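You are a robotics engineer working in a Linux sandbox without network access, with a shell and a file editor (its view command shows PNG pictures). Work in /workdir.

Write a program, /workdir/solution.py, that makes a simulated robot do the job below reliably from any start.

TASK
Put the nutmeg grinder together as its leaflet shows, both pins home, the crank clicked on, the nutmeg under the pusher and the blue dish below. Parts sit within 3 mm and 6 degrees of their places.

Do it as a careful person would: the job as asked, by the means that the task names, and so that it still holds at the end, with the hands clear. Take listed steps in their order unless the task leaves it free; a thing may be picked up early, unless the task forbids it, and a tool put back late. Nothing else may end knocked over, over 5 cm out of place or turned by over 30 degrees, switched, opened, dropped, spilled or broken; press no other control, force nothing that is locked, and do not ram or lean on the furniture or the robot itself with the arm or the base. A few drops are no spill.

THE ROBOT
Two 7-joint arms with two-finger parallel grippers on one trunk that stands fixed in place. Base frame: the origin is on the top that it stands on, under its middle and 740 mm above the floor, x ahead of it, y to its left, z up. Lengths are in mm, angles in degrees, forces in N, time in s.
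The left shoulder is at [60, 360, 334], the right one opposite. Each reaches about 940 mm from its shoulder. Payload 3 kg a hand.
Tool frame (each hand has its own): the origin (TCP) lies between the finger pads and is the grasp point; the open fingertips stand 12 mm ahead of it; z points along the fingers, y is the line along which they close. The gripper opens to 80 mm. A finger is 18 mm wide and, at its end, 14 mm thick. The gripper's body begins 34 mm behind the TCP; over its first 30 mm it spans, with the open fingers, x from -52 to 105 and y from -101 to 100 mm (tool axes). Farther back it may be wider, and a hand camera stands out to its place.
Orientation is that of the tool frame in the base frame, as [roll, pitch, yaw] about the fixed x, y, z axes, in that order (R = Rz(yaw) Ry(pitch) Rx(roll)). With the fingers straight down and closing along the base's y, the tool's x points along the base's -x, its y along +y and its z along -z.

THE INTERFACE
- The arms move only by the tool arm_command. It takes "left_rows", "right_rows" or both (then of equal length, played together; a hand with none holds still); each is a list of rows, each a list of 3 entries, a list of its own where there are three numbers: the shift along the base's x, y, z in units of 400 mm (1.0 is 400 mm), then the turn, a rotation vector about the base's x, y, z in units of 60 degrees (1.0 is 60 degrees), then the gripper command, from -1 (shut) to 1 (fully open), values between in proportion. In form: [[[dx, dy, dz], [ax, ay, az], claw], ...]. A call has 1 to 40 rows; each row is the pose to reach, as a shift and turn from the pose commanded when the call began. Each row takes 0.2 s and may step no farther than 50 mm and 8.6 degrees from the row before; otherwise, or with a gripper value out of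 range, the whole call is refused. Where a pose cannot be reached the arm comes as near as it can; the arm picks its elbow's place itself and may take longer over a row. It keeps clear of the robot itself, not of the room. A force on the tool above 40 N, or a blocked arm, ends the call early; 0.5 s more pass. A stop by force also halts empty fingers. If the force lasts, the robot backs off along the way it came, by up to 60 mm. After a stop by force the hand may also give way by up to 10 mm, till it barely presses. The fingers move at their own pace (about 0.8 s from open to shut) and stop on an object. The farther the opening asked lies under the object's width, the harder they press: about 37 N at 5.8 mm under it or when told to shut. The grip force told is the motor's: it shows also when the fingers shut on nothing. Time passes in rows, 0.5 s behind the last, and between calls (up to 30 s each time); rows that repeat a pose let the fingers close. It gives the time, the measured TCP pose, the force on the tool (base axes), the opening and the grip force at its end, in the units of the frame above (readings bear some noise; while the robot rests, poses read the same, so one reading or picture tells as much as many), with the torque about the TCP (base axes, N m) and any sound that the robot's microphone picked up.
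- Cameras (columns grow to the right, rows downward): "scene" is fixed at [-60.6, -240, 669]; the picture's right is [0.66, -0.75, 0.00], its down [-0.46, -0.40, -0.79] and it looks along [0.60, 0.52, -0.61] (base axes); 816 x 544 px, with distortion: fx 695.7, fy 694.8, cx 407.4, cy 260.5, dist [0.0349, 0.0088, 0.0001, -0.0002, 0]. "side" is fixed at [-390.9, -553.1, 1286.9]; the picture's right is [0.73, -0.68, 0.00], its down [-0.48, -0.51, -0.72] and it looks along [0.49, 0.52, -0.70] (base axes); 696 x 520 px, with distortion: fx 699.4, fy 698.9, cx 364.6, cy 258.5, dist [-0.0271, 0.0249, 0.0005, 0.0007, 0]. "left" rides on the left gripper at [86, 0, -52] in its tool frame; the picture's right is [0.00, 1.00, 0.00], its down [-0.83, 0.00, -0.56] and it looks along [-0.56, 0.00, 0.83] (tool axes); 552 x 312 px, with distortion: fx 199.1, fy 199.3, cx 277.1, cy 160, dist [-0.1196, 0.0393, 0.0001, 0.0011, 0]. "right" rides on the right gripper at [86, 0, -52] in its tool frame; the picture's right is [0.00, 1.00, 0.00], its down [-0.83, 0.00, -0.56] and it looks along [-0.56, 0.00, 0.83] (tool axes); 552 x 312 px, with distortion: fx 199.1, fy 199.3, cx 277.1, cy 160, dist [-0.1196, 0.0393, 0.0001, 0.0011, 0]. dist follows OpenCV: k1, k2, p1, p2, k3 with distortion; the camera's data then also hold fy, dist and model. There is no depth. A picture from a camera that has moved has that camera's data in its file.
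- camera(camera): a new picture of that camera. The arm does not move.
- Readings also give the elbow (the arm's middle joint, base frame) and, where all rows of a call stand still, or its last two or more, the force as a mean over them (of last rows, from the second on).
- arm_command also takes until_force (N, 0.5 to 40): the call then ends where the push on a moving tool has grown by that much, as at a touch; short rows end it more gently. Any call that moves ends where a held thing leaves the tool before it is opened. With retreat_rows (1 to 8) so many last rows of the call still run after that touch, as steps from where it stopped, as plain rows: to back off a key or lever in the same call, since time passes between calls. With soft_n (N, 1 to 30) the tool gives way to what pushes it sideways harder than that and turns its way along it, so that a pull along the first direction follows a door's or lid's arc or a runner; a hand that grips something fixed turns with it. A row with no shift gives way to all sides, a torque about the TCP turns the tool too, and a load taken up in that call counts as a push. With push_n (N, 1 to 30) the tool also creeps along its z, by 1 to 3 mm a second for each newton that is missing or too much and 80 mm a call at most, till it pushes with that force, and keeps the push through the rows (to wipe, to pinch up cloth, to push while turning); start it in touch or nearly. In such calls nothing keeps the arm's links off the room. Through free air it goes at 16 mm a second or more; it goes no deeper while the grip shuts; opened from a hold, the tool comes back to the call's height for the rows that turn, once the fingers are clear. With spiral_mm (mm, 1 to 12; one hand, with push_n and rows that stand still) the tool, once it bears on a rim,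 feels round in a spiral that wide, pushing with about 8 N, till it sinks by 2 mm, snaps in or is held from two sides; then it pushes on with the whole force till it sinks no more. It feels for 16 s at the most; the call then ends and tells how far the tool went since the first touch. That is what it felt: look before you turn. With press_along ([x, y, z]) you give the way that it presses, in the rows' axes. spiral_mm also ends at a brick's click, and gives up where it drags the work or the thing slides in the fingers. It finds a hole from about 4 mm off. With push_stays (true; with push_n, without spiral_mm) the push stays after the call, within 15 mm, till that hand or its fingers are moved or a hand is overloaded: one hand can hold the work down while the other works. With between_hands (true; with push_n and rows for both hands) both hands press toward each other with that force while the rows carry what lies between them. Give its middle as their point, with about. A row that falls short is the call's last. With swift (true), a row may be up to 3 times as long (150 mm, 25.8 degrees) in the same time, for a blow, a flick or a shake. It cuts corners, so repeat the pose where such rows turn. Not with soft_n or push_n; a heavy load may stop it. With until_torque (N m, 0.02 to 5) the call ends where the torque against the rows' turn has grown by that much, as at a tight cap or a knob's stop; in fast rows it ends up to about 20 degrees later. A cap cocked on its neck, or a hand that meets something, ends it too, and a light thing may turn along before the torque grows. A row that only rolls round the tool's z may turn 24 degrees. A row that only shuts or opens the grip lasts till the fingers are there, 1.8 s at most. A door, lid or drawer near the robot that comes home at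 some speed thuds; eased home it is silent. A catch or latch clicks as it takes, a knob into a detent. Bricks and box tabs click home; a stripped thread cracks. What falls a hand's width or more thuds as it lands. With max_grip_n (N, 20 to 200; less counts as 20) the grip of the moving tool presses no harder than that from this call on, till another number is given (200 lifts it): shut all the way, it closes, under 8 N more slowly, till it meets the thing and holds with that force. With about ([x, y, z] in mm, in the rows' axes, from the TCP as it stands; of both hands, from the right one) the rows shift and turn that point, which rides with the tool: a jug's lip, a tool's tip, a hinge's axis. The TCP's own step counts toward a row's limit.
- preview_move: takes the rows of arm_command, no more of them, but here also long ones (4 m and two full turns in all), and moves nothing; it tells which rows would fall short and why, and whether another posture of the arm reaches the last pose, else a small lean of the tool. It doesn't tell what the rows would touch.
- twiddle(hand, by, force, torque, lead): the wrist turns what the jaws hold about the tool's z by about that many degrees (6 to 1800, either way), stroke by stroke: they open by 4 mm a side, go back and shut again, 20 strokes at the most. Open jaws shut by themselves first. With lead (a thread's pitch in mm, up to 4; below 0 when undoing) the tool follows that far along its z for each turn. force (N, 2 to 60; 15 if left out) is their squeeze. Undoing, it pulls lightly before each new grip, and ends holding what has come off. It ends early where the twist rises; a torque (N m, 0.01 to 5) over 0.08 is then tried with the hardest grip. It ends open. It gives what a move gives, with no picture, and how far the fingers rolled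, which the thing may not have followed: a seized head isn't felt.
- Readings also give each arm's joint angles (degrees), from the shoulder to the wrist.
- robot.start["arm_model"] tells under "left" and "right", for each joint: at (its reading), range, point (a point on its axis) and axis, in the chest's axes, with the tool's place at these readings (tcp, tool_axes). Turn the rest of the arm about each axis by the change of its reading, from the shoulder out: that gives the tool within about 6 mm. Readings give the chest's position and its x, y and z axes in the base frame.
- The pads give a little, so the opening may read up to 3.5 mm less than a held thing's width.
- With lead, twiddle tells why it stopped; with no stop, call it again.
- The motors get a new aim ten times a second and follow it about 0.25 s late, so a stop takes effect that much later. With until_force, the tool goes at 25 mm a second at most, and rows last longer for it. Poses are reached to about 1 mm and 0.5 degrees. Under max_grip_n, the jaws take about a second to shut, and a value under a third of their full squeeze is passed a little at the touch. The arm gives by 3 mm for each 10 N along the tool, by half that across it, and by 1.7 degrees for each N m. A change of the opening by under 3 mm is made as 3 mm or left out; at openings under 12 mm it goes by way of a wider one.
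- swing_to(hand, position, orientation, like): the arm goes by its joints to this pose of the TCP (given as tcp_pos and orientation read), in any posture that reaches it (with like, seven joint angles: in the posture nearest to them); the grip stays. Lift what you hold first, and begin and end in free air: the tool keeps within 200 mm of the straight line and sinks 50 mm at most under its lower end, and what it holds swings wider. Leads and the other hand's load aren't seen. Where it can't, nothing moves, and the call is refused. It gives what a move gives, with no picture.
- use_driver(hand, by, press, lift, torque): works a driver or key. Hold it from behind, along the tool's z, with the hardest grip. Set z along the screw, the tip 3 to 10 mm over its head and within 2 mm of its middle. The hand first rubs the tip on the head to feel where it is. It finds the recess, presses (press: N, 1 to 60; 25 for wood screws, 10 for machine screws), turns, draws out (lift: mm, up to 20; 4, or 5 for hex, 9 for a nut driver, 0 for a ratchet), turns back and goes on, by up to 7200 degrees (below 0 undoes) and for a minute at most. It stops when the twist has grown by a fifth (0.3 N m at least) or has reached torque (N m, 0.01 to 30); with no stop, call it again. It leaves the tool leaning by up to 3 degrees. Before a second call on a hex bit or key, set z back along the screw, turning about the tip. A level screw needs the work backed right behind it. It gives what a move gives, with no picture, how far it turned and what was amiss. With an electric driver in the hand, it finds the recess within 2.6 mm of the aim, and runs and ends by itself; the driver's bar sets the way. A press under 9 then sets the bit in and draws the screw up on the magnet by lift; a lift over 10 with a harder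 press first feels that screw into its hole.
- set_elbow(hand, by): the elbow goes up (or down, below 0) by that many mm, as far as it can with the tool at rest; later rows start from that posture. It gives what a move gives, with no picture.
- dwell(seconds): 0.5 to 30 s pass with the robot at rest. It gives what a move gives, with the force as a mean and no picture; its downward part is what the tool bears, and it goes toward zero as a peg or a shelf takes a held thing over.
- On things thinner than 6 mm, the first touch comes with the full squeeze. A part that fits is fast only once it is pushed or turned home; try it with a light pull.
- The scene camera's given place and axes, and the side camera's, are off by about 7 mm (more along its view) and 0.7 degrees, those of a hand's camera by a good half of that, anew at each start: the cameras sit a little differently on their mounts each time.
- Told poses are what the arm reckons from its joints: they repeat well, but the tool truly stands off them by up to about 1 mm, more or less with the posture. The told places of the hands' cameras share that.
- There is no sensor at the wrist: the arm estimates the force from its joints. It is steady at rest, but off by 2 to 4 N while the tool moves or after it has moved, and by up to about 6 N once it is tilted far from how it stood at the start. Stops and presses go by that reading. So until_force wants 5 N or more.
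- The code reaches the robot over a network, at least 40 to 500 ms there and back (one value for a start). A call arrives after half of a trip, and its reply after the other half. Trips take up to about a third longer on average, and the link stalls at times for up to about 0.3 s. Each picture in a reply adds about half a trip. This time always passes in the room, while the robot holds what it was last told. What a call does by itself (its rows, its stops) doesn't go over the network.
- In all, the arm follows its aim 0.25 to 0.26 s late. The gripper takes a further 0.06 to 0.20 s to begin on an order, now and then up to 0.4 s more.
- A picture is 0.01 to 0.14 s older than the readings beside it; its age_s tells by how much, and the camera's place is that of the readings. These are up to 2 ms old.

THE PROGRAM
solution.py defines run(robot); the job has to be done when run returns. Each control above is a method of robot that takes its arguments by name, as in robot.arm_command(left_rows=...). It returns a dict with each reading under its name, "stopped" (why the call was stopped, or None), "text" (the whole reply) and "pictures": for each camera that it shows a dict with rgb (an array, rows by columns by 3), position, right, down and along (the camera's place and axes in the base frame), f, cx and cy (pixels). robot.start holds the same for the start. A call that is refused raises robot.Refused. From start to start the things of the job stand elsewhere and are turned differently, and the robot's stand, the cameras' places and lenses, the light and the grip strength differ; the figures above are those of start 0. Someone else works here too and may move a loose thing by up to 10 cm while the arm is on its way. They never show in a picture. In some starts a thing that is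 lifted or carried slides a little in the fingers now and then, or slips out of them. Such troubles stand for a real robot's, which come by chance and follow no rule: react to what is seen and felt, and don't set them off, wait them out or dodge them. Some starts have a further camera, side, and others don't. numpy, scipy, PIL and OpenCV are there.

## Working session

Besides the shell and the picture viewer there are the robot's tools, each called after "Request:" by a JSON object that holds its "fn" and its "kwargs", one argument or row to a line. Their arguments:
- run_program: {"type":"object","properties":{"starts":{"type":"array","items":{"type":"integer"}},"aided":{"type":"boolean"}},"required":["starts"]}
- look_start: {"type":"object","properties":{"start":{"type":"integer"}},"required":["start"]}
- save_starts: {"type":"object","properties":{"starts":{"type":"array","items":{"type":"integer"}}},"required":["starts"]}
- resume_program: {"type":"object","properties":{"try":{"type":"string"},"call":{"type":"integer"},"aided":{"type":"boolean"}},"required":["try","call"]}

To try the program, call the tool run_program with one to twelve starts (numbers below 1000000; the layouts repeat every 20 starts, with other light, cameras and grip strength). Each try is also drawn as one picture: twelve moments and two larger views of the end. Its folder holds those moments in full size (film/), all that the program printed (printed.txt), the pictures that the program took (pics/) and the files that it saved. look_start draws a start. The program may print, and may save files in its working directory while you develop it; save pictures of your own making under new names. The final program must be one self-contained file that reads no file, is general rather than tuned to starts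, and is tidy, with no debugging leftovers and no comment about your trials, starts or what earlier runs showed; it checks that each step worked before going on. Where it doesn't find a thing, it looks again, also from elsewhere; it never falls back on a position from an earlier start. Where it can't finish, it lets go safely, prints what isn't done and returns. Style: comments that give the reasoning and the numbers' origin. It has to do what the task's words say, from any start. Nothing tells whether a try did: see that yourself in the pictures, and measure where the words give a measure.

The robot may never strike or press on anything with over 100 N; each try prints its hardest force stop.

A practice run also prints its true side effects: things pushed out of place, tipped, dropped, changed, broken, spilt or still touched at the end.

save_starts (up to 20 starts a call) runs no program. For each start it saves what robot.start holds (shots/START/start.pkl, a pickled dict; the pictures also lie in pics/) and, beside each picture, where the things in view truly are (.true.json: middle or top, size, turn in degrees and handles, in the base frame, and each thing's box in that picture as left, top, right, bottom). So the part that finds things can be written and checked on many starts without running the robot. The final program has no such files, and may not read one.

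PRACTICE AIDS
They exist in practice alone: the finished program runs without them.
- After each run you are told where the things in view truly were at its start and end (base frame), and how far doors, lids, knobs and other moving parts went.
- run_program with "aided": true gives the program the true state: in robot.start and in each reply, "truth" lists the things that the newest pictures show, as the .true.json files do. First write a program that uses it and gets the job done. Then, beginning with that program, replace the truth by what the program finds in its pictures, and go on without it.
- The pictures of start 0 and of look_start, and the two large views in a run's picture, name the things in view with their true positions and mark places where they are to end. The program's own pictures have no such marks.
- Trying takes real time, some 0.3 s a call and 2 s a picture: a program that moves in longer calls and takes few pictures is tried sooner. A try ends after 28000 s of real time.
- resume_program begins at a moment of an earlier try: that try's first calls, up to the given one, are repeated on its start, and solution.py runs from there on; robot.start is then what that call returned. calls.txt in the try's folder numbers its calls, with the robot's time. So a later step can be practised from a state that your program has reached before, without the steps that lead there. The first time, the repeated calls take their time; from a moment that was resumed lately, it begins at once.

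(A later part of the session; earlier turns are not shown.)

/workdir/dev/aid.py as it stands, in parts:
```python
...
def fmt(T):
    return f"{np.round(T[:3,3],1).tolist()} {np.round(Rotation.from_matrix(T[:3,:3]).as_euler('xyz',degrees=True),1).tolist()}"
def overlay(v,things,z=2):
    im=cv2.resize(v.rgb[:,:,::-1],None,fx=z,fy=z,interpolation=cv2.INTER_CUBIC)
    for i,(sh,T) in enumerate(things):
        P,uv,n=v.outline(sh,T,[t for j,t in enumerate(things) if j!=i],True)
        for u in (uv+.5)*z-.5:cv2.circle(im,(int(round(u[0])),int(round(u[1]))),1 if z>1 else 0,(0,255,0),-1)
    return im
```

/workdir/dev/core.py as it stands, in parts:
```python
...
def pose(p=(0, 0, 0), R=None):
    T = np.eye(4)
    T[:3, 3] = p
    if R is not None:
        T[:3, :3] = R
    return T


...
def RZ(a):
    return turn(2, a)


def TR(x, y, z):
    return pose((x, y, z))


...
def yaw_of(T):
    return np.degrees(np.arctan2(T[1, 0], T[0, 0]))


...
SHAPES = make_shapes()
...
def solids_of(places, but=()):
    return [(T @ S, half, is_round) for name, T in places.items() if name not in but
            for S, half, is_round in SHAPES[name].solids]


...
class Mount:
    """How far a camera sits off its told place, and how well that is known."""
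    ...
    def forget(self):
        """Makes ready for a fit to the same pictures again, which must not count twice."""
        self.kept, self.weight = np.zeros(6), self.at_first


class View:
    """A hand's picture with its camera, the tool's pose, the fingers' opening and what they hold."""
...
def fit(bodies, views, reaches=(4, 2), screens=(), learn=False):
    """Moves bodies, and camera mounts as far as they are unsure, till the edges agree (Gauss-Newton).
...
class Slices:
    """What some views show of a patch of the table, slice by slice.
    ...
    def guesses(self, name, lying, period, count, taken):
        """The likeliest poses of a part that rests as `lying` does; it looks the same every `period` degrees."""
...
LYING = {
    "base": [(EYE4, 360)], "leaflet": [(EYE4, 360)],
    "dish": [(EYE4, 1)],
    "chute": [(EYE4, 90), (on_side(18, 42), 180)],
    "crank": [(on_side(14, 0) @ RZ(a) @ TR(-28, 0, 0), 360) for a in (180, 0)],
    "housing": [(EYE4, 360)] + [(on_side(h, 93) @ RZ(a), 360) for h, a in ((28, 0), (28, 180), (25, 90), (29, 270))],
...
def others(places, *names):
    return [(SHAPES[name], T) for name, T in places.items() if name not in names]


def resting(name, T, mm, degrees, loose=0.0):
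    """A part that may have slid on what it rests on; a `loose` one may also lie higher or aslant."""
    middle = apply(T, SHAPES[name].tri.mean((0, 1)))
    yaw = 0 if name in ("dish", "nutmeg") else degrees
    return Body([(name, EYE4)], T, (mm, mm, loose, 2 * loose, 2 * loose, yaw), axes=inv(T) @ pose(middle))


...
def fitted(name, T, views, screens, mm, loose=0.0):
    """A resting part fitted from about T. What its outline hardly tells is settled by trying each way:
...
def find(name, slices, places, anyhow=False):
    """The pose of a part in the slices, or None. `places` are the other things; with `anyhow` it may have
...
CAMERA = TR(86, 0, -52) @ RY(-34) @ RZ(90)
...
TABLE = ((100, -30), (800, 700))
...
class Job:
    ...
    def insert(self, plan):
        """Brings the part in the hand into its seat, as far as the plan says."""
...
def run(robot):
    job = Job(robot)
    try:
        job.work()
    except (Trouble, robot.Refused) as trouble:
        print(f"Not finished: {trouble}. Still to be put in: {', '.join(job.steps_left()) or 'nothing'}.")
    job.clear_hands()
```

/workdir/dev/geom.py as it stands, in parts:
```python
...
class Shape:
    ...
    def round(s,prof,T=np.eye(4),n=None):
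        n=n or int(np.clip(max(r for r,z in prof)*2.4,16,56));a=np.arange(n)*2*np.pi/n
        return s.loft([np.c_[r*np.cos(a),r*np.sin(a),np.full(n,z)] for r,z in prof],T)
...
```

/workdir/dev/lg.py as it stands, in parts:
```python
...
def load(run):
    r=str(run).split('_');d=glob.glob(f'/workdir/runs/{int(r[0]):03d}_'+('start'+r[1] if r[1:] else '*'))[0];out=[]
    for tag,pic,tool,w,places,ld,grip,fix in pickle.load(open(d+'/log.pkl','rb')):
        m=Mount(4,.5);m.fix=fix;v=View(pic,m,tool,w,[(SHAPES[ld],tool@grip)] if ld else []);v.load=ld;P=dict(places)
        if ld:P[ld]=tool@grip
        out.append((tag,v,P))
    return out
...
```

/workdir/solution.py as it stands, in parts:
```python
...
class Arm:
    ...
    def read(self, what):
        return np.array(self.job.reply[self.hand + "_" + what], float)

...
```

```bash
cd /workdir && cat dev/build.py dev/dbg.py dev/aid.py dev/d.sh && FINAL=1 python3 dev/build.py && wc -l solution.py && grep -n "dbg\|fmt(" solution.py; python3 -c "import ast;ast.parse(open('solution.py').read())"
```

```text
import sys,glob,os,re
os.chdir('/workdir')
s=''.join(open(p).read() for p in sorted(glob.glob('src/*.py')))
clean=re.sub(r"(?m)^ *dbg\w*\(.*\n","",s)
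open('dev/core.py','w').write(clean)
if os.environ.get('FINAL'):open('solution.py','w').write(clean)
else:open('solution.py','w').write(s+''.join('\n\n'+open(e).read() for e in ['dev/aid.py','dev/dbg.py']+sys.argv[1:]))
import pickle,time as _time,traceback as _tb,copy as _copy
STATES={}
LOG=[];TRUTH={};LAST=[''];OUT=[None]
def dbg(*a):
    if OUT[0] is None:OUT[0]=open('dbg.txt','w')
    print(*a,flush=True,file=OUT[0])
    if not str(a[0]).startswith(' '):LAST[0]=' '.join(map(str,a[:2]))
def dbg_call(j,control,args,r):
    j.calls=getattr(j,'calls',0)+1
    STATES[j.calls]=_copy.deepcopy(dict(job={k:v for k,v in vars(j).items() if k not in('robot','reply','arms','left','right')},
        arms=[{k:(vars(v) if k=='mount' else v) for k,v in vars(a).items() if k not in('job','robot','chain','other')} for a in j.arms],q=[a.read('joint angles') for a in j.arms]))
    if r.get('stopped') and 'until_force' not in args:dbg('   stop:',control,r['stopped'])
    for l in r['text'].split('\n'):
        if 'heard' in l or 'short' in l:dbg('   #',j.calls,l[:200])
def dbg_look(a,r):
    TRUTH['now']=r.get('truth')
    p=r['pictures'][a.hand];LOG.append((f"{getattr(a.job,'calls',0)} {LAST[0]}",{k:p[k] for k in('position','right','down','along','f','fy','cx','cy','dist','rgb')},a.T,a.width,dict(a.job.places),a.load,a.grip,a.mount.fix.copy()));dbg(f'  [look {len(LOG)-1} call {a.job.calls} t {a.job.reply["time"]:.0f}]')
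def dbg_truth(j):
    dbg('found',{n:(T[:2,3].round().tolist(),round(yaw_of(T))) for n,T in j.places.items()})
def dbg_end(j):
    pickle.dump(LOG,open('log.pkl','wb'));pickle.dump(STATES,open('states.pkl','wb'));dbg('cpu',round(_time.process_time()))
MID={'pin':(0,0,13.5),'column':(0,0,40),'housing':(-2,0,46.5),'drum':(0,0,44),'chute':(0,0,21),'nutmeg':(0,0,11),'pusher':(0,0,30),'dish':(0,0,12),'base':(0,0,20),'crank':(28,0,-2)}
def true_mid(name,near):
    key={'drum':'grating','base':'iron'}.get(kind(name),kind(name))
    c=[np.array(t['centre'],float) for t in (TRUTH.get('now') or []) if key in t['name']]
    return min(c,key=lambda p:np.linalg.norm(p-near)) if c else None
def dbg_held(a):
    mine=apply(a.T@a.grip,MID[kind(a.load)]);t=true_mid(a.load,mine)
    if t is not None:dbg('     truth-mine',(t-mine).round(1),'truth in tool',apply(inv(a.T),t).round(1))
def dbg_seen(j,name):
    mine=apply(j.places[name],MID[kind(name)]);t=true_mid(name,mine)
    if t is not None:dbg('     truth-mine',name,(t-mine).round(1))

_run=run;_J=[];_init=Job.__init__
def _init2(self,robot):_init(self,robot);_J.append(self)
Job.__init__=_init2
def run(robot):
    try:_run(robot)
    except Exception:dbg_end(_J[0]);raise
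def truth_places(things):
    out={};pins=[]
    for t in things:
        c=np.array(t['centre']);n=t['name'];y=t['yaw']
        if 'pin' in n:pins.append(TR(*c)@RZ(y)@RX(-90)@TR(0,0,-13.5))
        elif 'grating' in n:out['drum']=TR(*c)@RZ(y-20)@RY(90)@TR(0,0,-44)
        elif 'crank' in n:out['crank']=TR(*c)@RZ(y+180)@RX(90)@TR(-28,0,2)
        elif 'leaflet' in n:out['leaflet']=TR(c[0],c[1],0)@RZ(y)@TR(0,-96.5,0)
        else:
            for k in('base','column','housing','chute','pusher','dish','nutmeg','rest'):
                if k in n:out[k]=TR(c[0],c[1],0)@RZ(y)
    for k,T in zip(('pin1','pin2'),sorted(pins,key=lambda T:T[0,3])):out[k]=T
    return out
def fmt(T):
    return f"{np.round(T[:3,3],1).tolist()} {np.round(Rotation.from_matrix(T[:3,:3]).as_euler('xyz',degrees=True),1).tolist()}"
def overlay(v,things,z=2):
    im=cv2.resize(v.rgb[:,:,::-1],None,fx=z,fy=z,interpolation=cv2.INTER_CUBIC)
    for i,(sh,T) in enumerate(things):
        P,uv,n=v.outline(sh,T,[t for j,t in enumerate(things) if j!=i],True)
        for u in (uv+.5)*z-.5:cv2.circle(im,(int(round(u[0])),int(round(u[1]))),1 if z>1 else 0,(0,255,0),-1)
    return im
#!/bin/bash
# dev/d.sh RUN_START [from-pattern] [to-pattern]: short log, or the full one between patterns
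f=runs/$(printf %03d $((10#${1%_*})))_start${1#*_}/dbg.txt
if [ -z "$2" ]; then grep -v '^cal\|push \|\[look\|  grinder\|  part\|truth-mine\|^found\|  before\|  grip\|  still\|would fall\|  down\|  stands\|  click False\|   way' $f | awk '!/^  load/ && (!/^  stayed/ || /SLID/)' | sed 's/^\(take [a-z0-9]* [a-z]* [0-9.]* [0-9]*\).*/\1/; s/^\(  peck [0-9]* [A-Za-z]* [-0-9.]*\).*/\1/; s/^  click True \([0-9.]*\).*/  click \1/' | cut -c1-150 | awk '/^  /{printf " |%s",substr($0,2);next}{printf "\n%s",$0}'; echo; else sed -n "/$2/,/${3:-^cpu}/p" $f | grep -v '  push \|would fall' | cut -c1-170; fi
2104 solution.py
```

Request:
{"fn": "run_program", "kwargs": {
  "starts": [20,21,22,23,24,25,26,27,28,29]
}}

```text
start 20: the program ran to its end; ended at 945 s after 616 calls; force stops 0; side effects: none; picture: runs/054_start20/film.png
truly, at the start (base frame, mm): iron grinder base middle [438.0, 352.0, 20.0], turned 0.0 degrees; square column middle [305.0, 348.0, 40.0], turned 3.0 degrees; lock pin middle [385.0, 147.0, 19.0], turned 11.0 degrees; grinder housing middle [184.0, 179.0, 47.0], turned -108.0 degrees; lock pin middle [434.0, 157.0, 19.0], turned 11.0 degrees; grating drum middle [505.0, 185.0, 39.0], turned -149.0 degrees; feed chute middle [656.0, 302.0, 21.0], turned 90.0 degrees; round nutmeg middle [228.0, 291.0, 11.0], turned 177.0 degrees; wooden pusher middle [355.0, 443.0, 30.0], turned 177.0 degrees; blue catch dish middle [568.0, 309.0, 12.0], turned -136.0 degrees; red grinder crank middle [265.0, 178.0, 14.0], turned -90.0 degrees; grinder leaflet middle [452.0, 581.0, 133.0], turned 0.0 degrees; drum rest middle [446.0, 174.0, 11.0], turned 11.0 degrees
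truly, at the end (base frame, mm): iron grinder base middle [438.0, 352.0, 20.0], turned 0.0 degrees; square column middle [404.0, 352.0, 56.0], turned 0.0 degrees; lock pin middle [404.0, 342.0, 83.0], turned 0.0 degrees; grinder housing middle [402.0, 351.0, 119.0], turned 0.0 degrees; lock pin middle [404.0, 342.0, 29.0], turned 0.0 degrees; grating drum middle [402.0, 351.0, 124.0], turned 90.0 degrees; feed chute middle [405.0, 351.0, 175.0], turned 0.0 degrees; round nutmeg middle [403.0, 355.0, 157.0], turned 178.0 degrees; wooden pusher middle [406.0, 351.0, 197.0], turned -180.0 degrees; blue catch dish middle [472.0, 352.0, 23.0], turned -105.0 degrees; red grinder crank middle [351.0, 351.0, 97.0], turned -47.0 degrees
housing: not where it was: housing

start 21: the program ran to its end; ended at 1077 s after 719 calls; force stops 0; side effects: none; picture: runs/054_start21/film.png
truly, at the start (base frame, mm): iron grinder base middle [433.0, 438.0, 20.0], turned -90.0 degrees; square column middle [195.0, 451.0, 40.0], turned -121.0 degrees; lock pin middle [418.0, 267.0, 19.0], turned 0.0 degrees; grinder housing middle [280.0, 418.0, 47.0], turned -80.0 degrees; lock pin middle [468.0, 267.0, 19.0], turned 0.0 degrees; grating drum middle [543.0, 282.0, 39.0], turned -160.0 degrees; feed chute middle [583.0, 496.0, 21.0], turned 6.0 degrees; round nutmeg middle [337.0, 228.0, 11.0], turned -141.0 degrees; wooden pusher middle [563.0, 383.0, 30.0], turned 100.0 degrees; blue catch dish middle [640.0, 418.0, 12.0], turned -56.0 degrees; red grinder crank middle [272.0, 296.0, 14.0], turned -89.0 degrees; grinder leaflet middle [396.0, 647.0, 133.0], turned -2.0 degrees; drum rest middle [483.0, 282.0, 11.0], turned 0.0 degrees
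truly, at the end (base frame, mm): iron grinder base middle [434.0, 439.0, 20.0], turned -1.0 degrees; square column middle [400.0, 439.0, 56.0], turned 179.0 degrees; lock pin middle [399.0, 430.0, 83.0], turned -3.0 degrees; grinder housing middle [398.0, 439.0, 119.0], turned -2.0 degrees; lock pin middle [400.0, 429.0, 29.0], turned 0.0 degrees; grating drum middle [397.0, 439.0, 124.0], turned 89.0 degrees; feed chute middle [399.0, 439.0, 175.0], turned -1.0 degrees; round nutmeg middle [400.0, 443.0, 157.0], turned 97.0 degrees; wooden pusher middle [399.0, 438.0, 197.0], turned 89.0 degrees; blue catch dish middle [468.0, 438.0, 24.0], turned -57.0 degrees; red grinder crank middle [346.0, 440.0, 96.0], turned -23.0 degrees
pin1: the pin1 has slid in the fingers
housing: the housing has slid in the fingers
housing: the housing slipped out of the fingers

start 22: the program ran to its end; ended at 1046 s after 629 calls; force stops 0; side effects: none; picture: runs/054_start22/film.png
truly, at the start (base frame, mm): iron grinder base middle [365.0, 346.0, 20.0], turned 139.0 degrees; square column middle [198.0, 375.0, 40.0], turned -179.0 degrees; lock pin middle [412.0, 158.0, 19.0], turned 2.0 degrees; grinder housing middle [173.0, 231.0, 47.0], turned -96.0 degrees; lock pin middle [462.0, 159.0, 19.0], turned 2.0 degrees; grating drum middle [537.0, 176.0, 39.0], turned -158.0 degrees; feed chute middle [638.0, 117.0, 21.0], turned -89.0 degrees; round nutmeg middle [170.0, 134.0, 11.0], turned 114.0 degrees; wooden pusher middle [689.0, 405.0, 30.0], turned -67.0 degrees; blue catch dish middle [618.0, 364.0, 12.0], turned -168.0 degrees; red grinder crank middle [263.0, 152.0, 14.0], turned -89.0 degrees; grinder leaflet middle [451.0, 561.0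, 133.0], turned 0.0 degrees; drum rest middle [477.0, 174.0, 11.0], turned 2.0 degrees
truly, at the end (base frame, mm): iron grinder base middle [385.0, 325.0, 20.0], turned 0.0 degrees; square column middle [351.0, 325.0, 56.0], turned 180.0 degrees; lock pin middle [352.0, 315.0, 29.0], turned 0.0 degrees; grinder housing middle [350.0, 324.0, 119.0], turned 0.0 degrees; lock pin middle [352.0, 315.0, 83.0], turned 0.0 degrees; grating drum middle [350.0, 324.0, 124.0], turned 90.0 degrees; feed chute middle [352.0, 324.0, 175.0], turned -90.0 degrees; round nutmeg middle [353.0, 320.0, 157.0], turned 114.0 degrees; wooden pusher middle [353.0, 325.0, 197.0], turned 180.0 degrees; blue catch dish middle [418.0, 326.0, 23.0], turned -138.0 degrees; red grinder crank middle [298.0, 324.0, 97.0], turned 13.0 degrees

start 23: the program ran to its end; ended at 2056 s after 1146 calls; force stops 0; side effects: none; picture: runs/054_start23/film.png
truly, at the start (base frame, mm): iron grinder base middle [380.0, 453.0, 20.0], turned 88.0 degrees; square column middle [250.0, 443.0, 40.0], turned 125.0 degrees; lock pin middle [398.0, 257.0, 19.0], turned 3.0 degrees; grinder housing middle [174.0, 522.0, 47.0], turned -99.0 degrees; lock pin middle [447.0, 259.0, 19.0], turned 3.0 degrees; grating drum middle [522.0, 277.0, 39.0], turned -157.0 degrees; feed chute middle [666.0, 389.0, 21.0], turned 123.0 degrees; round nutmeg middle [635.0, 249.0, 11.0], turned 8.0 degrees; wooden pusher middle [617.0, 483.0, 30.0], turned -121.0 degrees; blue catch dish middle [513.0, 400.0, 12.0], turned -55.0 degrees; red grinder crank middle [265.0, 322.0, 14.0], turned -111.0 degrees; grinder leaflet middle [473.0, 670.0, 133.0], turned 4.0 degrees; drum rest middle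 [462.0, 274.0, 11.0], turned 3.0 degrees
truly, at the end (base frame, mm): iron grinder base middle [397.0, 493.0, 20.0], turned 2.0 degrees; square column middle [363.0, 491.0, 56.0], turned 2.0 degrees; lock pin middle [364.0, 482.0, 29.0], turned 2.0 degrees; grinder housing middle [361.0, 491.0, 119.0], turned 2.0 degrees; lock pin middle [363.0, 482.0, 83.0], turned 2.0 degrees; grating drum middle [360.0, 491.0, 124.0], turned 92.0 degrees; feed chute middle [362.0, 491.0, 175.0], turned 1.0 degrees; round nutmeg middle [361.0, 495.0, 157.0], turned -19.0 degrees; wooden pusher middle [362.0, 491.0, 198.0], turned -179.0 degrees; blue catch dish middle [428.0, 494.0, 23.0], turned -12.0 degrees; red grinder crank middle [309.0, 490.0, 96.0], turned -84.0 degrees
looking: not found: column
looking: not found: column
looking: not found: column
looking: not found: housing
looking: not found: column
looking: not found: housing
looking: not found: column
dish: the dish has slid in the fingers
dish: the dish slipped out of the fingers

start 24: the program ran to its end; ended at 970 s after 672 calls; force stops 0; side effects: none; picture: runs/054_start24/film.png
truly, at the start (base frame, mm): iron grinder base middle [396.0, 313.0, 20.0], turned -4.0 degrees; square column middle [265.0, 282.0, 40.0], turned 33.0 degrees; lock pin middle [427.0, 154.0, 19.0], turned 1.0 degrees; grinder housing middle [192.0, 266.0, 47.0], turned -170.0 degrees; lock pin middle [477.0, 155.0, 19.0], turned 1.0 degrees; grating drum middle [552.0, 170.0, 39.0], turned -159.0 degrees; feed chute middle [526.0, 295.0, 21.0], turned 55.0 degrees; round nutmeg middle [238.0, 149.0, 11.0], turned 119.0 degrees; wooden pusher middle [598.0, 317.0, 30.0], turned -32.0 degrees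; blue catch dish middle [682.0, 348.0, 12.0], turned 124.0 degrees; red grinder crank middle [294.0, 184.0, 14.0], turned -87.0 degrees; grinder leaflet middle [445.0, 554.0, 133.0], turned 0.0 degrees; drum rest middle [492.0, 169.0, 11.0], turned 1.0 degrees
truly, at the end (base frame, mm): iron grinder base middle [396.0, 313.0, 20.0], turned -4.0 degrees; square column middle [362.0, 315.0, 56.0], turned -4.0 degrees; lock pin middle [362.0, 306.0, 83.0], turned -4.0 degrees; grinder housing middle [361.0, 315.0, 119.0], turned -4.0 degrees; lock pin middle [362.0, 306.0, 29.0], turned -3.0 degrees; grating drum middle [360.0, 315.0, 124.0], turned 87.0 degrees; feed chute middle [363.0, 315.0, 175.0], turned -4.0 degrees; round nutmeg middle [365.0, 319.0, 157.0], turned 118.0 degrees; wooden pusher middle [363.0, 314.0, 197.0], turned -94.0 degrees; blue catch dish middle [428.0, 311.0, 23.0], turned 33.0 degrees; red grinder crank middle [309.0, 318.0, 97.0], turned 30.0 degrees
housing: the housing slipped out of the fingers
dish: the dish has slid in the fingers

start 25: the program ran to its end; ended at 1450 s after 925 calls; force stops 0; side effects: none; picture: runs/054_start25/film.png
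truly, at the start (base frame, mm): iron grinder base middle [465.0, 355.0, 20.0], turned 2.0 degrees; square column middle [209.0, 343.0, 40.0], turned 177.0 degrees; lock pin middle [382.0, 156.0, 19.0], turned -2.0 degrees; grinder housing middle [313.0, 404.0, 47.0], turned -64.0 degrees; lock pin middle [432.0, 155.0, 19.0], turned -2.0 degrees; grating drum middle [507.0, 167.0, 39.0], turned -161.0 degrees; feed chute middle [325.0, 322.0, 21.0], turned 75.0 degrees; round nutmeg middle [532.0, 270.0, 11.0], turned 108.0 degrees; wooden pusher middle [588.0, 416.0, 30.0], turned -3.0 degrees; blue catch dish middle [625.0, 311.0, 12.0], turned -129.0 degrees; red grinder crank middle [246.0, 227.0, 14.0], turned -91.0 degrees; grinder leaflet middle [398.0, 576.0, 133.0], turned 2.0 degrees; drum rest middle [447.0, 169.0, 11.0], turned -2.0 degrees
truly, at the end (base frame, mm): iron grinder base middle [465.0, 355.0, 20.0], turned 2.0 degrees; square column middle [431.0, 353.0, 56.0], turned -179.0 degrees; lock pin middle [431.0, 343.0, 29.0], turned 1.0 degrees; grinder housing middle [429.0, 353.0, 119.0], turned 2.0 degrees; lock pin middle [431.0, 343.0, 83.0], turned 1.0 degrees; grating drum middle [429.0, 353.0, 124.0], turned 92.0 degrees; feed chute middle [431.0, 353.0, 175.0], turned -88.0 degrees; round nutmeg middle [432.0, 357.0, 157.0], turned 45.0 degrees; wooden pusher middle [430.0, 352.0, 197.0], turned 2.0 degrees; blue catch dish middle [625.0, 311.0, 12.0], turned -129.0 degrees; red grinder crank middle [377.0, 351.0, 97.0], turned -62.0 degrees
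column: the column has slid in the fingers
crank: the crank has slid in the fingers
pusher: the pusher has slid in the fingers
pusher: it sits -2.9 mm short, 1.5 mm aside and 1.2 degrees askew
pusher: the fingers did not get the pusher
pusher: the fingers did not get the pusher
pusher: the fingers did not get the pusher
pusher: the fingers did not get the pusher
pusher: the fingers did not get the pusher
pusher: the fingers did not get the pusher
Not finished: pusher failed 8 times. Still to be put in: pusher, dish.

start 26: the program ran to its end; ended at 1155 s after 620 calls; force stops 0; side effects: none; picture: runs/054_start26/film.png
truly, at the start (base frame, mm): iron grinder base middle [380.0, 332.0, 20.0], turned 173.0 degrees; square column middle [199.0, 280.0, 40.0], turned -41.0 degrees; lock pin middle [432.0, 162.0, 19.0], turned -3.0 degrees; grinder housing middle [234.0, 376.0, 47.0], turned 165.0 degrees; lock pin middle [482.0, 159.0, 19.0], turned -3.0 degrees; grating drum middle [558.0, 170.0, 39.0], turned -162.0 degrees; feed chute middle [401.0, 428.0, 21.0], turned 2.0 degrees; round nutmeg middle [215.0, 134.0, 11.0], turned -159.0 degrees; wooden pusher middle [546.0, 439.0, 30.0], turned 162.0 degrees; blue catch dish middle [577.0, 363.0, 12.0], turned -173.0 degrees; red grinder crank middle [323.0, 151.0, 14.0], turned -101.0 degrees; grinder leaflet middle [468.0, 574.0, 133.0], turned -2.0 degrees; drum rest middle [498.0, 173.0, 11.0], turned -3.0 degrees
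truly, at the end (base frame, mm): iron grinder base middle [421.0, 331.0, 20.0], turned -2.0 degrees; square column middle [387.0, 332.0, 56.0], turned -2.0 degrees; lock pin middle [387.0, 323.0, 29.0], turned -2.0 degrees; grinder housing middle [385.0, 332.0, 119.0], turned -2.0 degrees; lock pin middle [386.0, 323.0, 83.0], turned -3.0 degrees; grating drum middle [384.0, 332.0, 124.0], turned 67.0 degrees; feed chute middle [552.0, 278.0, 21.0], turned -45.0 degrees; round nutmeg middle [215.0, 134.0, 11.0], turned -159.0 degrees; wooden pusher middle [546.0, 439.0, 30.0], turned 162.0 degrees; blue catch dish middle [577.0, 363.0, 12.0], turned -173.0 degrees; red grinder crank middle [292.0, 258.0, 14.0], turned -122.0 degrees
drum: the drum has slid in the fingers
crank: not where it was: crank
crank: the crank has slid in the fingers
crank: the right arm finds no clear way
crank: the crank slipped out of the fingers
crank: the right arm finds no clear way
crank: the hands have no room for it
crank: the hands have no room for it
crank: the hands have no room for it
Not finished: crank failed 8 times. Still to be put in: crank, chute, nutmeg, pusher, dish.

start 27: the program ran to its end; ended at 965 s after 593 calls; force stops 0; side effects: none; picture: runs/054_start27/film.png
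truly, at the start (base frame, mm): iron grinder base middle [425.0, 376.0, 20.0], turned -10.0 degrees; square column middle [271.0, 382.0, 40.0], turned 24.0 degrees; lock pin middle [385.0, 147.0, 19.0], turned -1.0 degrees; grinder housing middle [219.0, 306.0, 47.0], turned -47.0 degrees; lock pin middle [435.0, 146.0, 19.0], turned -1.0 degrees; grating drum middle [510.0, 159.0, 39.0], turned -161.0 degrees; feed chute middle [405.0, 264.0, 21.0], turned 175.0 degrees; round nutmeg middle [330.0, 278.0, 11.0], turned -146.0 degrees; wooden pusher middle [545.0, 280.0, 30.0], turned -38.0 degrees; blue catch dish middle [656.0, 344.0, 12.0], turned 180.0 degrees; red grinder crank middle [243.0, 161.0, 14.0], turned -86.0 degrees; grinder leaflet middle [433.0, 570.0, 133.0], turned 0.0 degrees; drum rest middle [450.0, 160.0, 11.0], turned -1.0 degrees
truly, at the end (base frame, mm): iron grinder base middle [425.0, 376.0, 20.0], turned -10.0 degrees; square column middle [391.0, 382.0, 56.0], turned -10.0 degrees; lock pin middle [389.0, 373.0, 83.0], turned -9.0 degrees; grinder housing middle [389.0, 382.0, 119.0], turned -10.0 degrees; lock pin middle [390.0, 373.0, 29.0], turned -9.0 degrees; grating drum middle [389.0, 382.0, 124.0], turned 80.0 degrees; feed chute middle [391.0, 382.0, 175.0], turned 170.0 degrees; round nutmeg middle [393.0, 386.0, 157.0], turned -95.0 degrees; wooden pusher middle [392.0, 381.0, 197.0], turned -10.0 degrees; blue catch dish middle [457.0, 371.0, 23.0], turned 20.0 degrees; red grinder crank middle [338.0, 391.0, 97.0], turned 45.0 degrees

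start 28: the program ran to its end; ended at 1139 s after 752 calls; force stops 0; side effects: none; picture: runs/054_start28/film.png
truly, at the start (base frame, mm): iron grinder base middle [445.0, 473.0, 20.0], turned -7.0 degrees; square column middle [187.0, 469.0, 40.0], turned -9.0 degrees; lock pin middle [431.0, 242.0, 19.0], turned 1.0 degrees; grinder housing middle [282.0, 468.0, 47.0], turned 119.0 degrees; lock pin middle [481.0, 243.0, 19.0], turned 1.0 degrees; grating drum middle [556.0, 258.0, 39.0], turned -159.0 degrees; feed chute middle [578.0, 431.0, 21.0], turned -79.0 degrees; round nutmeg middle [339.0, 247.0, 11.0], turned 112.0 degrees; wooden pusher middle [600.0, 515.0, 30.0], turned -53.0 degrees; blue catch dish middle [705.0, 342.0, 12.0], turned -61.0 degrees; red grinder crank middle [231.0, 331.0, 14.0], turned -57.0 degrees; grinder leaflet middle [426.0, 673.0, 133.0], turned -3.0 degrees; drum rest middle [496.0, 257.0, 11.0], turned 1.0 degrees
truly, at the end (base frame, mm): iron grinder base middle [445.0, 473.0, 20.0], turned -7.0 degrees; square column middle [411.0, 477.0, 56.0], turned -7.0 degrees; lock pin middle [410.0, 468.0, 29.0], turned -8.0 degrees; grinder housing middle [409.0, 478.0, 119.0], turned -7.0 degrees; lock pin middle [410.0, 469.0, 83.0], turned -7.0 degrees; grating drum middle [408.0, 478.0, 124.0], turned 84.0 degrees; feed chute middle [411.0, 478.0, 175.0], turned -96.0 degrees; round nutmeg middle [412.0, 481.0, 157.0], turned -104.0 degrees; wooden pusher middle [410.0, 477.0, 197.0], turned 84.0 degrees; blue catch dish middle [477.0, 469.0, 23.0], turned 141.0 degrees; red grinder crank middle [357.0, 484.0, 96.0], turned -88.0 degrees

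start 29: the program ran to its end; ended at 1602 s after 987 calls; force stops 0; side effects: none; picture: runs/054_start29/film.png
truly, at the start (base frame, mm): iron grinder base middle [433.0, 300.0, 20.0], turned -170.0 degrees; square column middle [279.0, 239.0, 40.0], turned 159.0 degrees; lock pin middle [389.0, 113.0, 19.0], turned -3.0 degrees; grinder housing middle [191.0, 270.0, 47.0], turned -152.0 degrees; lock pin middle [439.0, 110.0, 19.0], turned -3.0 degrees; grating drum middle [514.0, 120.0, 39.0], turned -163.0 degrees; feed chute middle [642.0, 295.0, 21.0], turned 62.0 degrees; round nutmeg middle [666.0, 127.0, 11.0], turned 178.0 degrees; wooden pusher middle [566.0, 296.0, 30.0], turned -175.0 degrees; blue catch dish middle [672.0, 387.0, 12.0], turned -100.0 degrees; red grinder crank middle [240.0, 89.0, 14.0], turned -86.0 degrees; grinder leaflet middle [399.0, 512.0, 133.0], turned 5.0 degrees; drum rest middle [455.0, 123.0, 11.0], turned -3.0 degrees
truly, at the end (base frame, mm): iron grinder base middle [433.0, 301.0, 20.0], turned 5.0 degrees; square column middle [399.0, 299.0, 56.0], turned -176.0 degrees; lock pin middle [399.0, 290.0, 83.0], turned 4.0 degrees; grinder housing middle [397.0, 299.0, 119.0], turned 3.0 degrees; lock pin middle [399.0, 289.0, 29.0], turned 4.0 degrees; grating drum middle [397.0, 299.0, 124.0], turned 93.0 degrees; feed chute middle [399.0, 299.0, 175.0], turned 3.0 degrees; round nutmeg middle [398.0, 303.0, 157.0], turned -179.0 degrees; wooden pusher middle [398.0, 299.0, 197.0], turned 3.0 degrees; blue catch dish middle [466.0, 304.0, 23.0], turned -65.0 degrees; red grinder crank middle [345.0, 296.0, 97.0], turned -48.0 degrees
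pusher: it sits -2.3 mm short, 1.3 mm aside and 1.3 degrees askew
pusher: not found: pusher
pusher: not found: pusher
pusher: not found: pusher
pusher: not found: pusher
pusher: not found: pusher
pusher: the fingers did not get the pusher
pusher: not found: pusher
Not finished: pusher failed 8 times. Still to be put in: pusher.
```

```bash
cd /workdir && mkdir -p bak && cp solution.py bak/final_054.py; ls runs/054_start23 runs/054_start23/pics | head -30; ls runs/054_start23/pics | wc -l; head -30 runs/054_start23/calls.txt | cut -c1-200; cat dev/off.py dev/lg.py; ls dev
```

```text
runs/054_start23:
calls.txt
film
film.png
pics
printed.txt
solution.py

runs/054_start23/pics:
000_left.json
000_left.png
000_right.json
000_right.png
000_scene.json
000_scene.png
000_side.json
000_side.png
006_left.json
006_left.png
009_left.json
009_left.png
012_left.json
012_left.png
015_left.json
015_left.png
021_left.json
021_left.png
025_left.json
025_left.png
028_left.json
512
1 3.0 s arm_command
2 4.3 s arm_command
3 7.3 s arm_command
4 8.5 s set_elbow
5 8.5 s camera
6 12.5 s arm_command
7 12.6 s camera
8 15.4 s arm_command
9 16.6 s arm_command
10 16.6 s camera
11 18.4 s arm_command
12 18.4 s camera
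13 21.4 s arm_command
14 22.6 s set_elbow
15 23.3 s arm_command
16 24.1 s set_elbow
17 24.2 s camera
18 27.8 s arm_command
19 30.4 s arm_command
20 30.4 s camera
21 44.9 s arm_command
22 44.9 s camera
23 48.5 s arm_command
24 49.4 s set_elbow
25 50.1 s arm_command
26 51.0 s set_elbow
27 51.0 s camera
28 53.8 s arm_command
29 55.0 s arm_command
30 55.0 s camera
# offline job from a logged look
from lg import *
import time
class FakeRobot:
    def __init__(s,n):s.start=pickle.load(open(f'/workdir/shots/{n%20}/start.pkl','rb'))
def rpy(p,o):return pose(p,Rotation.from_euler('xyz',o,degrees=True).as_matrix())
def put(j,arm,T):
    q=arm.chain.solve(T)[0][0];j.reply=dict(j.reply);h=arm.hand
    j.reply[h+'_tcp_pos']=T[:3,3];j.reply[h+'_orientation']=Rotation.from_matrix(T[:3,:3]).as_euler('xyz',degrees=True);j.reply[h+'_joint angles']=q
def job(run,i=-1):
    d=glob.glob('/workdir/runs/%03d_start%s'%(int(run.split('_')[0]),run.split('_')[1]))[0]
    tag,pic,tool,w,places,ld,grip,fix=pickle.load(open(d+'/log.pkl','rb'))[i]
    j=Job(FakeRobot(int(run.split('_')[1])));j.places=dict(places)
    for a in j.arms:put(j,a,a.parking)
    return j,tool,ld,grip
import sys;sys.path.insert(0,'/workdir/dev')
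from core import *
exec(open('/workdir/dev/aid.py').read())
import pickle,glob
def load(run):
    r=str(run).split('_');d=glob.glob(f'/workdir/runs/{int(r[0]):03d}_'+('start'+r[1] if r[1:] else '*'))[0];out=[]
    for tag,pic,tool,w,places,ld,grip,fix in pickle.load(open(d+'/log.pkl','rb')):
        m=Mount(4,.5);m.fix=fix;v=View(pic,m,tool,w,[(SHAPES[ld],tool@grip)] if ld else []);v.load=ld;P=dict(places)
        if ld:P[ld]=tool@grip
        out.append((tag,v,P))
    return out
if __name__=='__main__':
    L=load(sys.argv[1])
    if len(sys.argv)<3:print([(i,l[0][:20]) for i,l in enumerate(L)])
    else:
        z=float(sys.argv[3]) if len(sys.argv)>3 else 1.4
        ims=[]
        for i in map(int,sys.argv[2].split(',')):
            tag,v,P=L[i];im=overlay(v,[(SHAPES[k],T) for k,T in P.items()],2) if len(sys.argv)<5 else cv2.resize(v.rgb[:,:,::-1],None,fx=2,fy=2,interpolation=cv2.INTER_CUBIC)
            im=cv2.resize(im[:,150:-150],None,fx=z/2,fy=z/2,interpolation=cv2.INTER_AREA);cv2.putText(im,f'{i} {tag}',(5,20),0,.6,(255,0,255),2);ims.append(im)
        n=3 if z<1.6 else 2
        while len(ims)%n and len(ims)>n:ims.append(ims[0]*0)
        cv2.imwrite('/workdir/pics/a.png',np.vstack([np.hstack(ims[k:k+n]) for k in range(0,len(ims),n)]))
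aid.py
armarm.pkl
build.py
c_kin_swivel.py.txt
cal20.pkl
core.py
d.sh
dbg.py
dimfit.py
e.py
exp1.py
exp2.py
exp3.py
exp4.py
exp5.py
exp6.py
expjob.py
fit15.pkl
geom.py
lg.py
lib0.py
mkstate.py
models0.py
o1.txt
o2.txt
off.py
plot.py
postures.txt
prof.out
rect.py
res.py
sheet.py
show.py
show2.py
state.py
sub.py
sv.py
t1.py
t10.py
t11.py
t12.py
t13.py
t14.py
t15.py
t16.py
t17.py
t18.py
t19.py
t2.py
t20.py
t21.py
t22.py
t23.py
t24.py
t25.py
t26.py
t27.py
t28.py
t29.py
t3.py
t30.py
t31.py
t32.py
t33.py
t34.py
t35.py
t36.py
t37.py
t38.py
t39.py
t4.py
t40.py
t5.py
t6.py
t7.py
t8.py
t9.py
why.py
zoom.py
```

View /workdir/runs/054_start26/film.png

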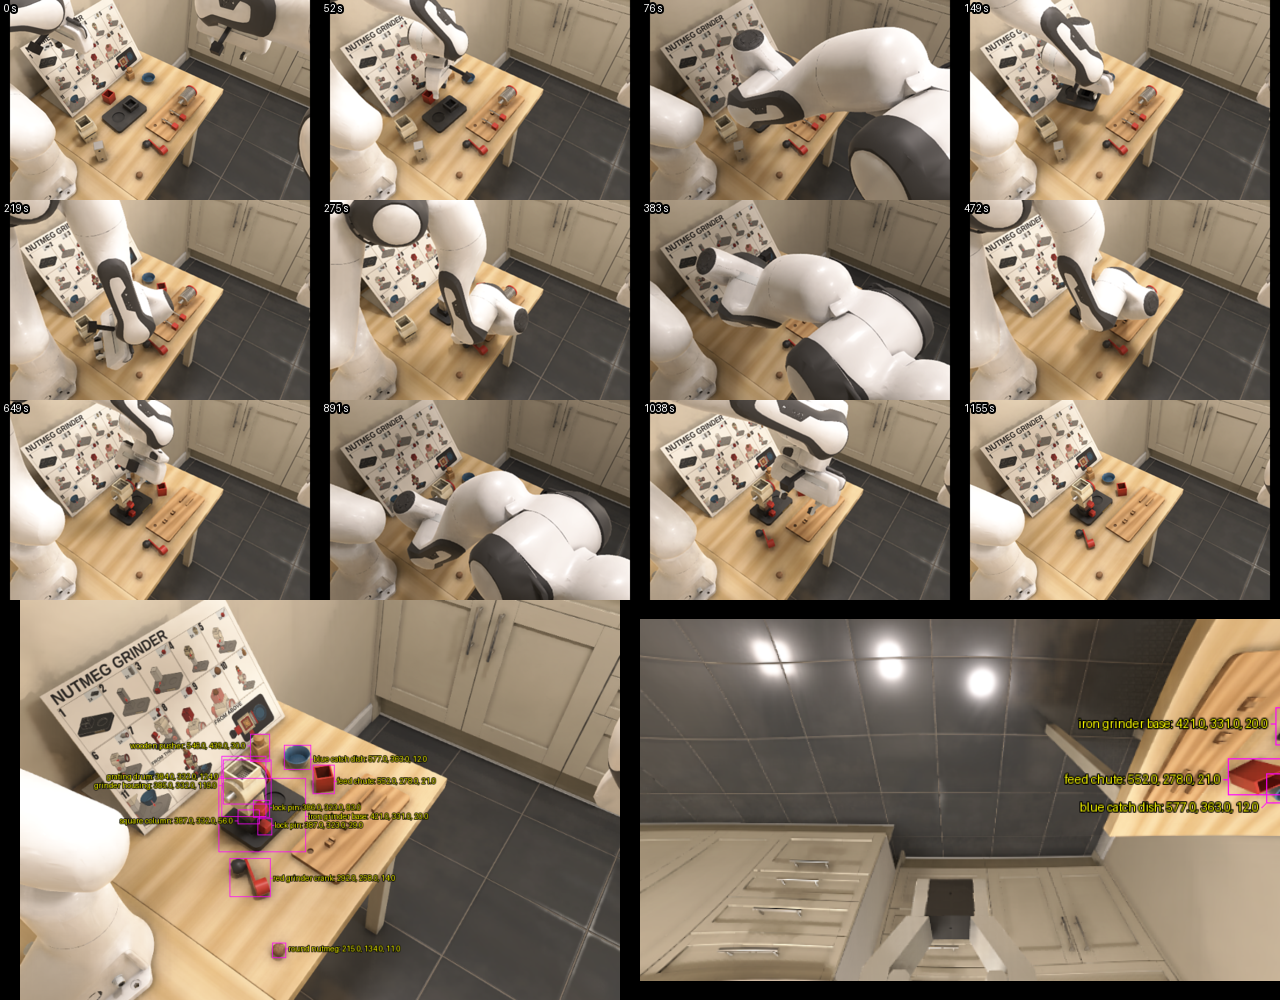

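```bash
cd /workdir && cat runs/054_start23/pics/006_left.json; echo; ls runs/054_start23/pics | grep png | head -40 | tr '\n' ' '; cat dev/t5.py dev/t6.py dev/sv.py
```

```text
{"position": [249.3, 171.6, 350.0], "right": [0.3451, 0.9386, -0.0015], "down": [0.9386, -0.3451, 0.0055], "along": [0.0046, -0.0033, -1.0], "f": 199.1, "cx": 277.1, "cy": 160.0, "fy": 199.3, "dist": [-0.1196, 0.0393, 0.0001, 0.0011, 0], "model": "radial", "age_s": 0.049}
000_left.png 000_right.png 000_scene.png 000_side.png 006_left.png 009_left.png 012_left.png 015_left.png 021_left.png 025_left.png 028_left.png 034_left.png 037_left.png 040_left.png 043_left.png 049_left.png 053_left.png 056_left.png 060_left.png 070_left.png 081_left.png 087_left.png 091_left.png 093_left.png 097_left.png 099_left.png 1001_left.png 1003_left.png 1011_left.png 1014_left.png 1017_left.png 1020_left.png 1030_left.png 1039_left.png 1048_left.png 104_left.png 1056_left.png 1058_left.png 1061_left.png 1064_left.png from sv import *
C=pickle.load(open('cal20.pkl','rb'))
def cal(s):
    d,fix,w=C[s];V,P=survey(d);m=V[0].mount;m.fix=fix.copy();m.kept=fix.copy();m.weight=w.copy();return V,P
if __name__=='__main__':
    ims=[]
    for s in range(20):
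        V,P=cal(s);im=V[1].rgb[:,100:-70,::-1].copy();cv2.putText(im,str(s),(5,20),0,.7,(255,0,255),2);ims.append(im)
    cv2.imwrite('/workdir/pics/a.png',np.vstack([np.hstack(ims[k:k+5]) for k in range(0,20,5)]))
    ims=[]
    for s in range(20):
        st=pickle.load(open(f'/workdir/shots/{s}/start.pkl','rb'));v=View(st['pictures']['scene'],Mount(1,1));P=cal(s)[1]
        g=np.stack(np.meshgrid(np.arange(-215,215,1.1),[0],np.arange(310,-5,-1.1),indexing='ij'),-1)[:,0].transpose(1,0,2)
        uv=v.pixels(apply(inv(v.T)@P['leaflet']@RX(-30),g)).astype(np.float32)
        im=cv2.remap(v.rgb[:,:,::-1],uv[...,0],uv[...,1],cv2.INTER_CUBIC);cv2.putText(im,str(s),(5,20),0,.7,(255,0,255),2);ims.append(im)
    cv2.imwrite('/workdir/pics/b.png',np.vstack([np.hstack(ims[k:k+5]) for k in range(0,20,5)]))
from t5 import *
import time
LY={'base':(EYE4,360),'leaflet':(EYE4,360),'rest':(EYE4,360),'dish':(EYE4,1),'chute':(EYE4,90),'crank':(TR(0,0,14)@RX(90)@TR(-28,0,2),360),'housing':(EYE4,360),
 'pin1':(TR(0,0,19)@RX(-90),360),'drum':(TR(0,0,39)@RY(90)@TR(0,0,-44),360),'column':(EYE4,90),'pusher':(EYE4,90),'nutmeg':(EYE4,1)}
for s in map(int,sys.argv[1:]):
    V,P=cal(s)
    t=time.time();S=Slices(V,(100,-30),(800,700),1.5);o=[];known={}
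    for n,(L,per) in LY.items():
        if n in('base','leaflet','dish','chute','crank'):known[n]=P[n];continue
        g=S.guesses(n,L,per,4,solids_of(known,but=['rest'] if n in('pin1','drum') else [])+[(TR(60,360,170),np.array([70,70,170.]),True)])
        res=[]
        for sc,T in g:
            alt=[]
            for y in(0,90,180,270) if n=='housing' else(0,):
                b=Body([(n,EYE4)],T@RZ(y),(4,4,0,0,0,8),axes=inv(L));fit([b],V,(3,),[(SHAPES[k],X) for k,X in known.items()]);alt.append(b)
            b=max(alt,key=lambda b:b.score)
            ok=min(np.linalg.norm(b.T[:3,3]-P[m][:3,3]) for m in([n,'pin2'] if n=='pin1' else [n]))<5
            res.append(('*' if ok else '')+f'{sc*100:.0f}:{b.score*100:.0f}'+(f"(y{wrap(yaw_of(b.T@inv(P[n])),per):.0f} {sorted(a.score for a in alt)[-2]*100:.0f})" if ok and n=='housing' else ''))
        known[n]=P[n]
        if n=='pin1':known['pin2']=P['pin2']
        o.append(n[:4]+' '+' '.join(res[:3]))
    print(s,' | '.join(o))
import sys;sys.path.insert(0,'/workdir/dev')
from core import *
exec(open('/workdir/dev/aid.py').read())
import pickle,glob
def survey(d):
    m=Mount(4,.5);L=pickle.load(open(d+'/log.pkl','rb'))
    T=pickle.load(open(d+'/truth.pkl','rb'));T=[t for t in T if t['centre'][0]>100]
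    return [View(l[1],m,l[2],l[3]) for l in L],truth_places(T)
if __name__=='__main__':
    V,P=survey(sys.argv[1]);ims=[cv2.resize(v.rgb[:,:,::-1],None,fx=1.2,fy=1.2,interpolation=cv2.INTER_CUBIC) for v in V]
    cv2.imwrite('/workdir/pics/a.png',np.vstack([np.hstack(ims[k:k+3]) for k in range(0,len(ims),3)]))
```

View /workdir/runs/054_start23/pics/000_scene.png

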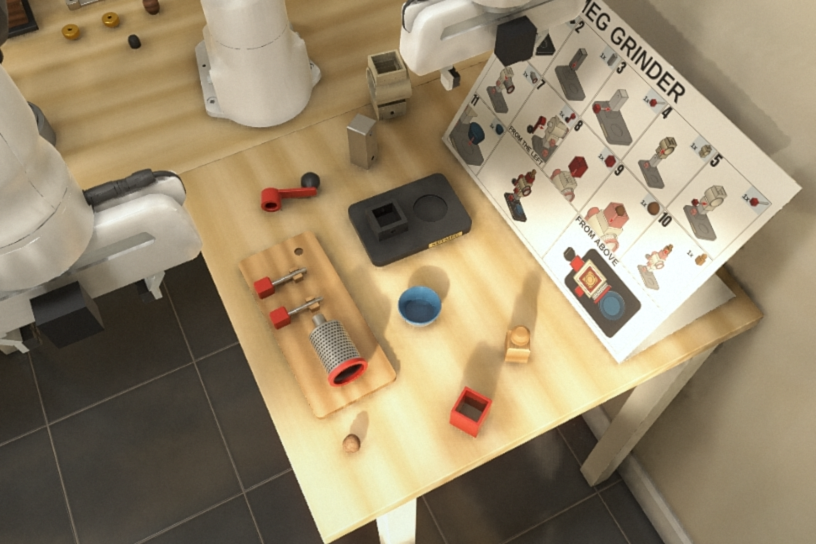

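```bash
cd /workdir/dev && cat > rp.py <<'E'
# replay pictures of any run (also FINAL ones)
import sys;sys.path.insert(0,'/workdir/dev')
from core import *
exec(open('/workdir/dev/aid.py').read())
import json,glob,os,pickle,time
def rdir(run):return '/workdir/runs/%03d_start%s'%(int(run.split('_')[0]),run.split('_')[1])
def pics(run,hand='left'):
    fs=sorted(glob.glob(rdir(run)+f'/pics/*_{hand}.png'),key=lambda f:int(os.path.basename(f).split('_')[0]))[1:]
    out=[]
    for f in fs:
        p=json.load(open(f[:-3]+'json'));p['rgb']=cv2.imread(f)[:,:,::-1].copy();p['n']=int(os.path.basename(f).split('_')[0]);out.append(p)
    return out
def view(p,m,w=80):
    axes=np.stack([p['right'],p['down'],p['along']],1);C=pose(p['position'],Rotation.from_matrix(axes).as_matrix())
    return View(p,m,C@inv(CAMERA),w)
def sheet(ims,n=3,f='/workdir/pics/a.png'):
    while len(ims)%n and len(ims)>n:ims.append(ims[0]*0)
    cv2.imwrite(f,np.vstack([np.hstack(ims[k:k+n]) for k in range(0,len(ims),n)]))
E
cat > t41.py <<'E'
from rp import *
P=pics('54_23');m=Mount();V=[view(p,m) for p in P[:6]];places={}
def calibrate(views,reaches):
    bodies={n:resting(n,T,3,3) for n,T in places.items() if n!='leaflet'};m.forget();fit(list(bodies.values()),views,reaches,learn=True);places.update({n:b.T for n,b in bodies.items()})
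    print(m.fix.round(1),{n:(round(float(b.score),2),b.T[:2,3].round().tolist(),round(yaw_of(b.T))) for n,b in bodies.items()})
for names,slack in((("base","dish","chute"),3.5),(LYING,1.5)):
    S=Slices(V,*TABLE,slack)
    for n in names:
        T=places[n] if n in places else find(n,S,places)
        if T is not None:places[n]=T
    calibrate(V,(6,3))
pickle.dump((places,m),open('/tmp/p23.pkl','wb'))
for n,T in(('column',TR(250,443,0)@RZ(125)),('housing',TR(174,522,0)@RZ(-99))):
    print(n,[(round(float(s),2),T[:2,3].round().tolist()) for s,T in S.guesses(n,*LYING[n][0],12,solids_of(places,but=[n]))])
    b=fitted(n,T,V,others(places,n),4);print(b.score,b.points,fmt(b.T));places[n]=b.T
sheet([cv2.resize(overlay(v,[(SHAPES[k],T) for k,T in places.items()],2),None,fx=.6,fy=.6,interpolation=cv2.INTER_AREA) for v in V],2)
E
export OMP_NUM_THREADS=1 OPENBLAS_NUM_THREADS=1; python3 t41.py
```

```text
[ 1.6  2.2  6.6 -0.3 -0.2 -0.6] {'base': (0.55, [379.0, 454.0], 88), 'dish': (0.45, [513.0, 401.0], 0), 'chute': (0.49, [667.0, 390.0], 32)}
[ 1.4  2.2  6.5 -0.3 -0.1 -0.6] {'base': (0.55, [379.0, 454.0], 88), 'dish': (0.45, [513.0, 401.0], 0), 'chute': (0.48, [667.0, 390.0], 32), 'crank': (0.59, [256.0, 296.0], 69), 'housing': (0.48, [172.0, 521.0], -99), 'pin1': (0.51, [398.0, 243.0], 3), 'pin2': (0.5, [448.0, 246.0], 2), 'drum': (0.48, [565.0, 280.0], -178), 'pusher': (0.43, [617.0, 484.0], 58), 'nutmeg': (0.63, [635.0, 249.0], 0)}
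column [(0.35, [250.0, 442.0]), (0.23, [558.0, 552.0]), (0.21, [585.0, 550.0]), (0.2, [495.0, 155.0]), (0.2, [440.0, 548.0]), (0.19, [665.0, 558.0]), (0.19, [612.0, 378.0]), (0.19, [192.0, 678.0]), (0.18, [265.0, 78.0]), (0.17, [595.0, 75.0]), (0.17, [475.0, 512.0]), (0.17, [335.0, 268.0])]
0.4000312942651298 696 [249.4, 443.8, 0.0] [0.0, 0.0, 124.9]
housing [(0.34, [170.0, 522.0]), (0.2, [602.0, 70.0]), (0.17, [265.0, 78.0]), (0.16, [338.0, 275.0]), (0.16, [670.0, 235.0]), (0.16, [620.0, 238.0]), (0.15, [670.0, 272.0]), (0.15, [505.0, 148.0]), (0.14, [378.0, 272.0]), (0.14, [200.0, 665.0]), (0.14, [620.0, 278.0]), (0.14, [532.0, 190.0])]
0.4866720651456643 1194 [172.3, 520.7, 0.0] [-0.0, 0.0, -99.2]
```

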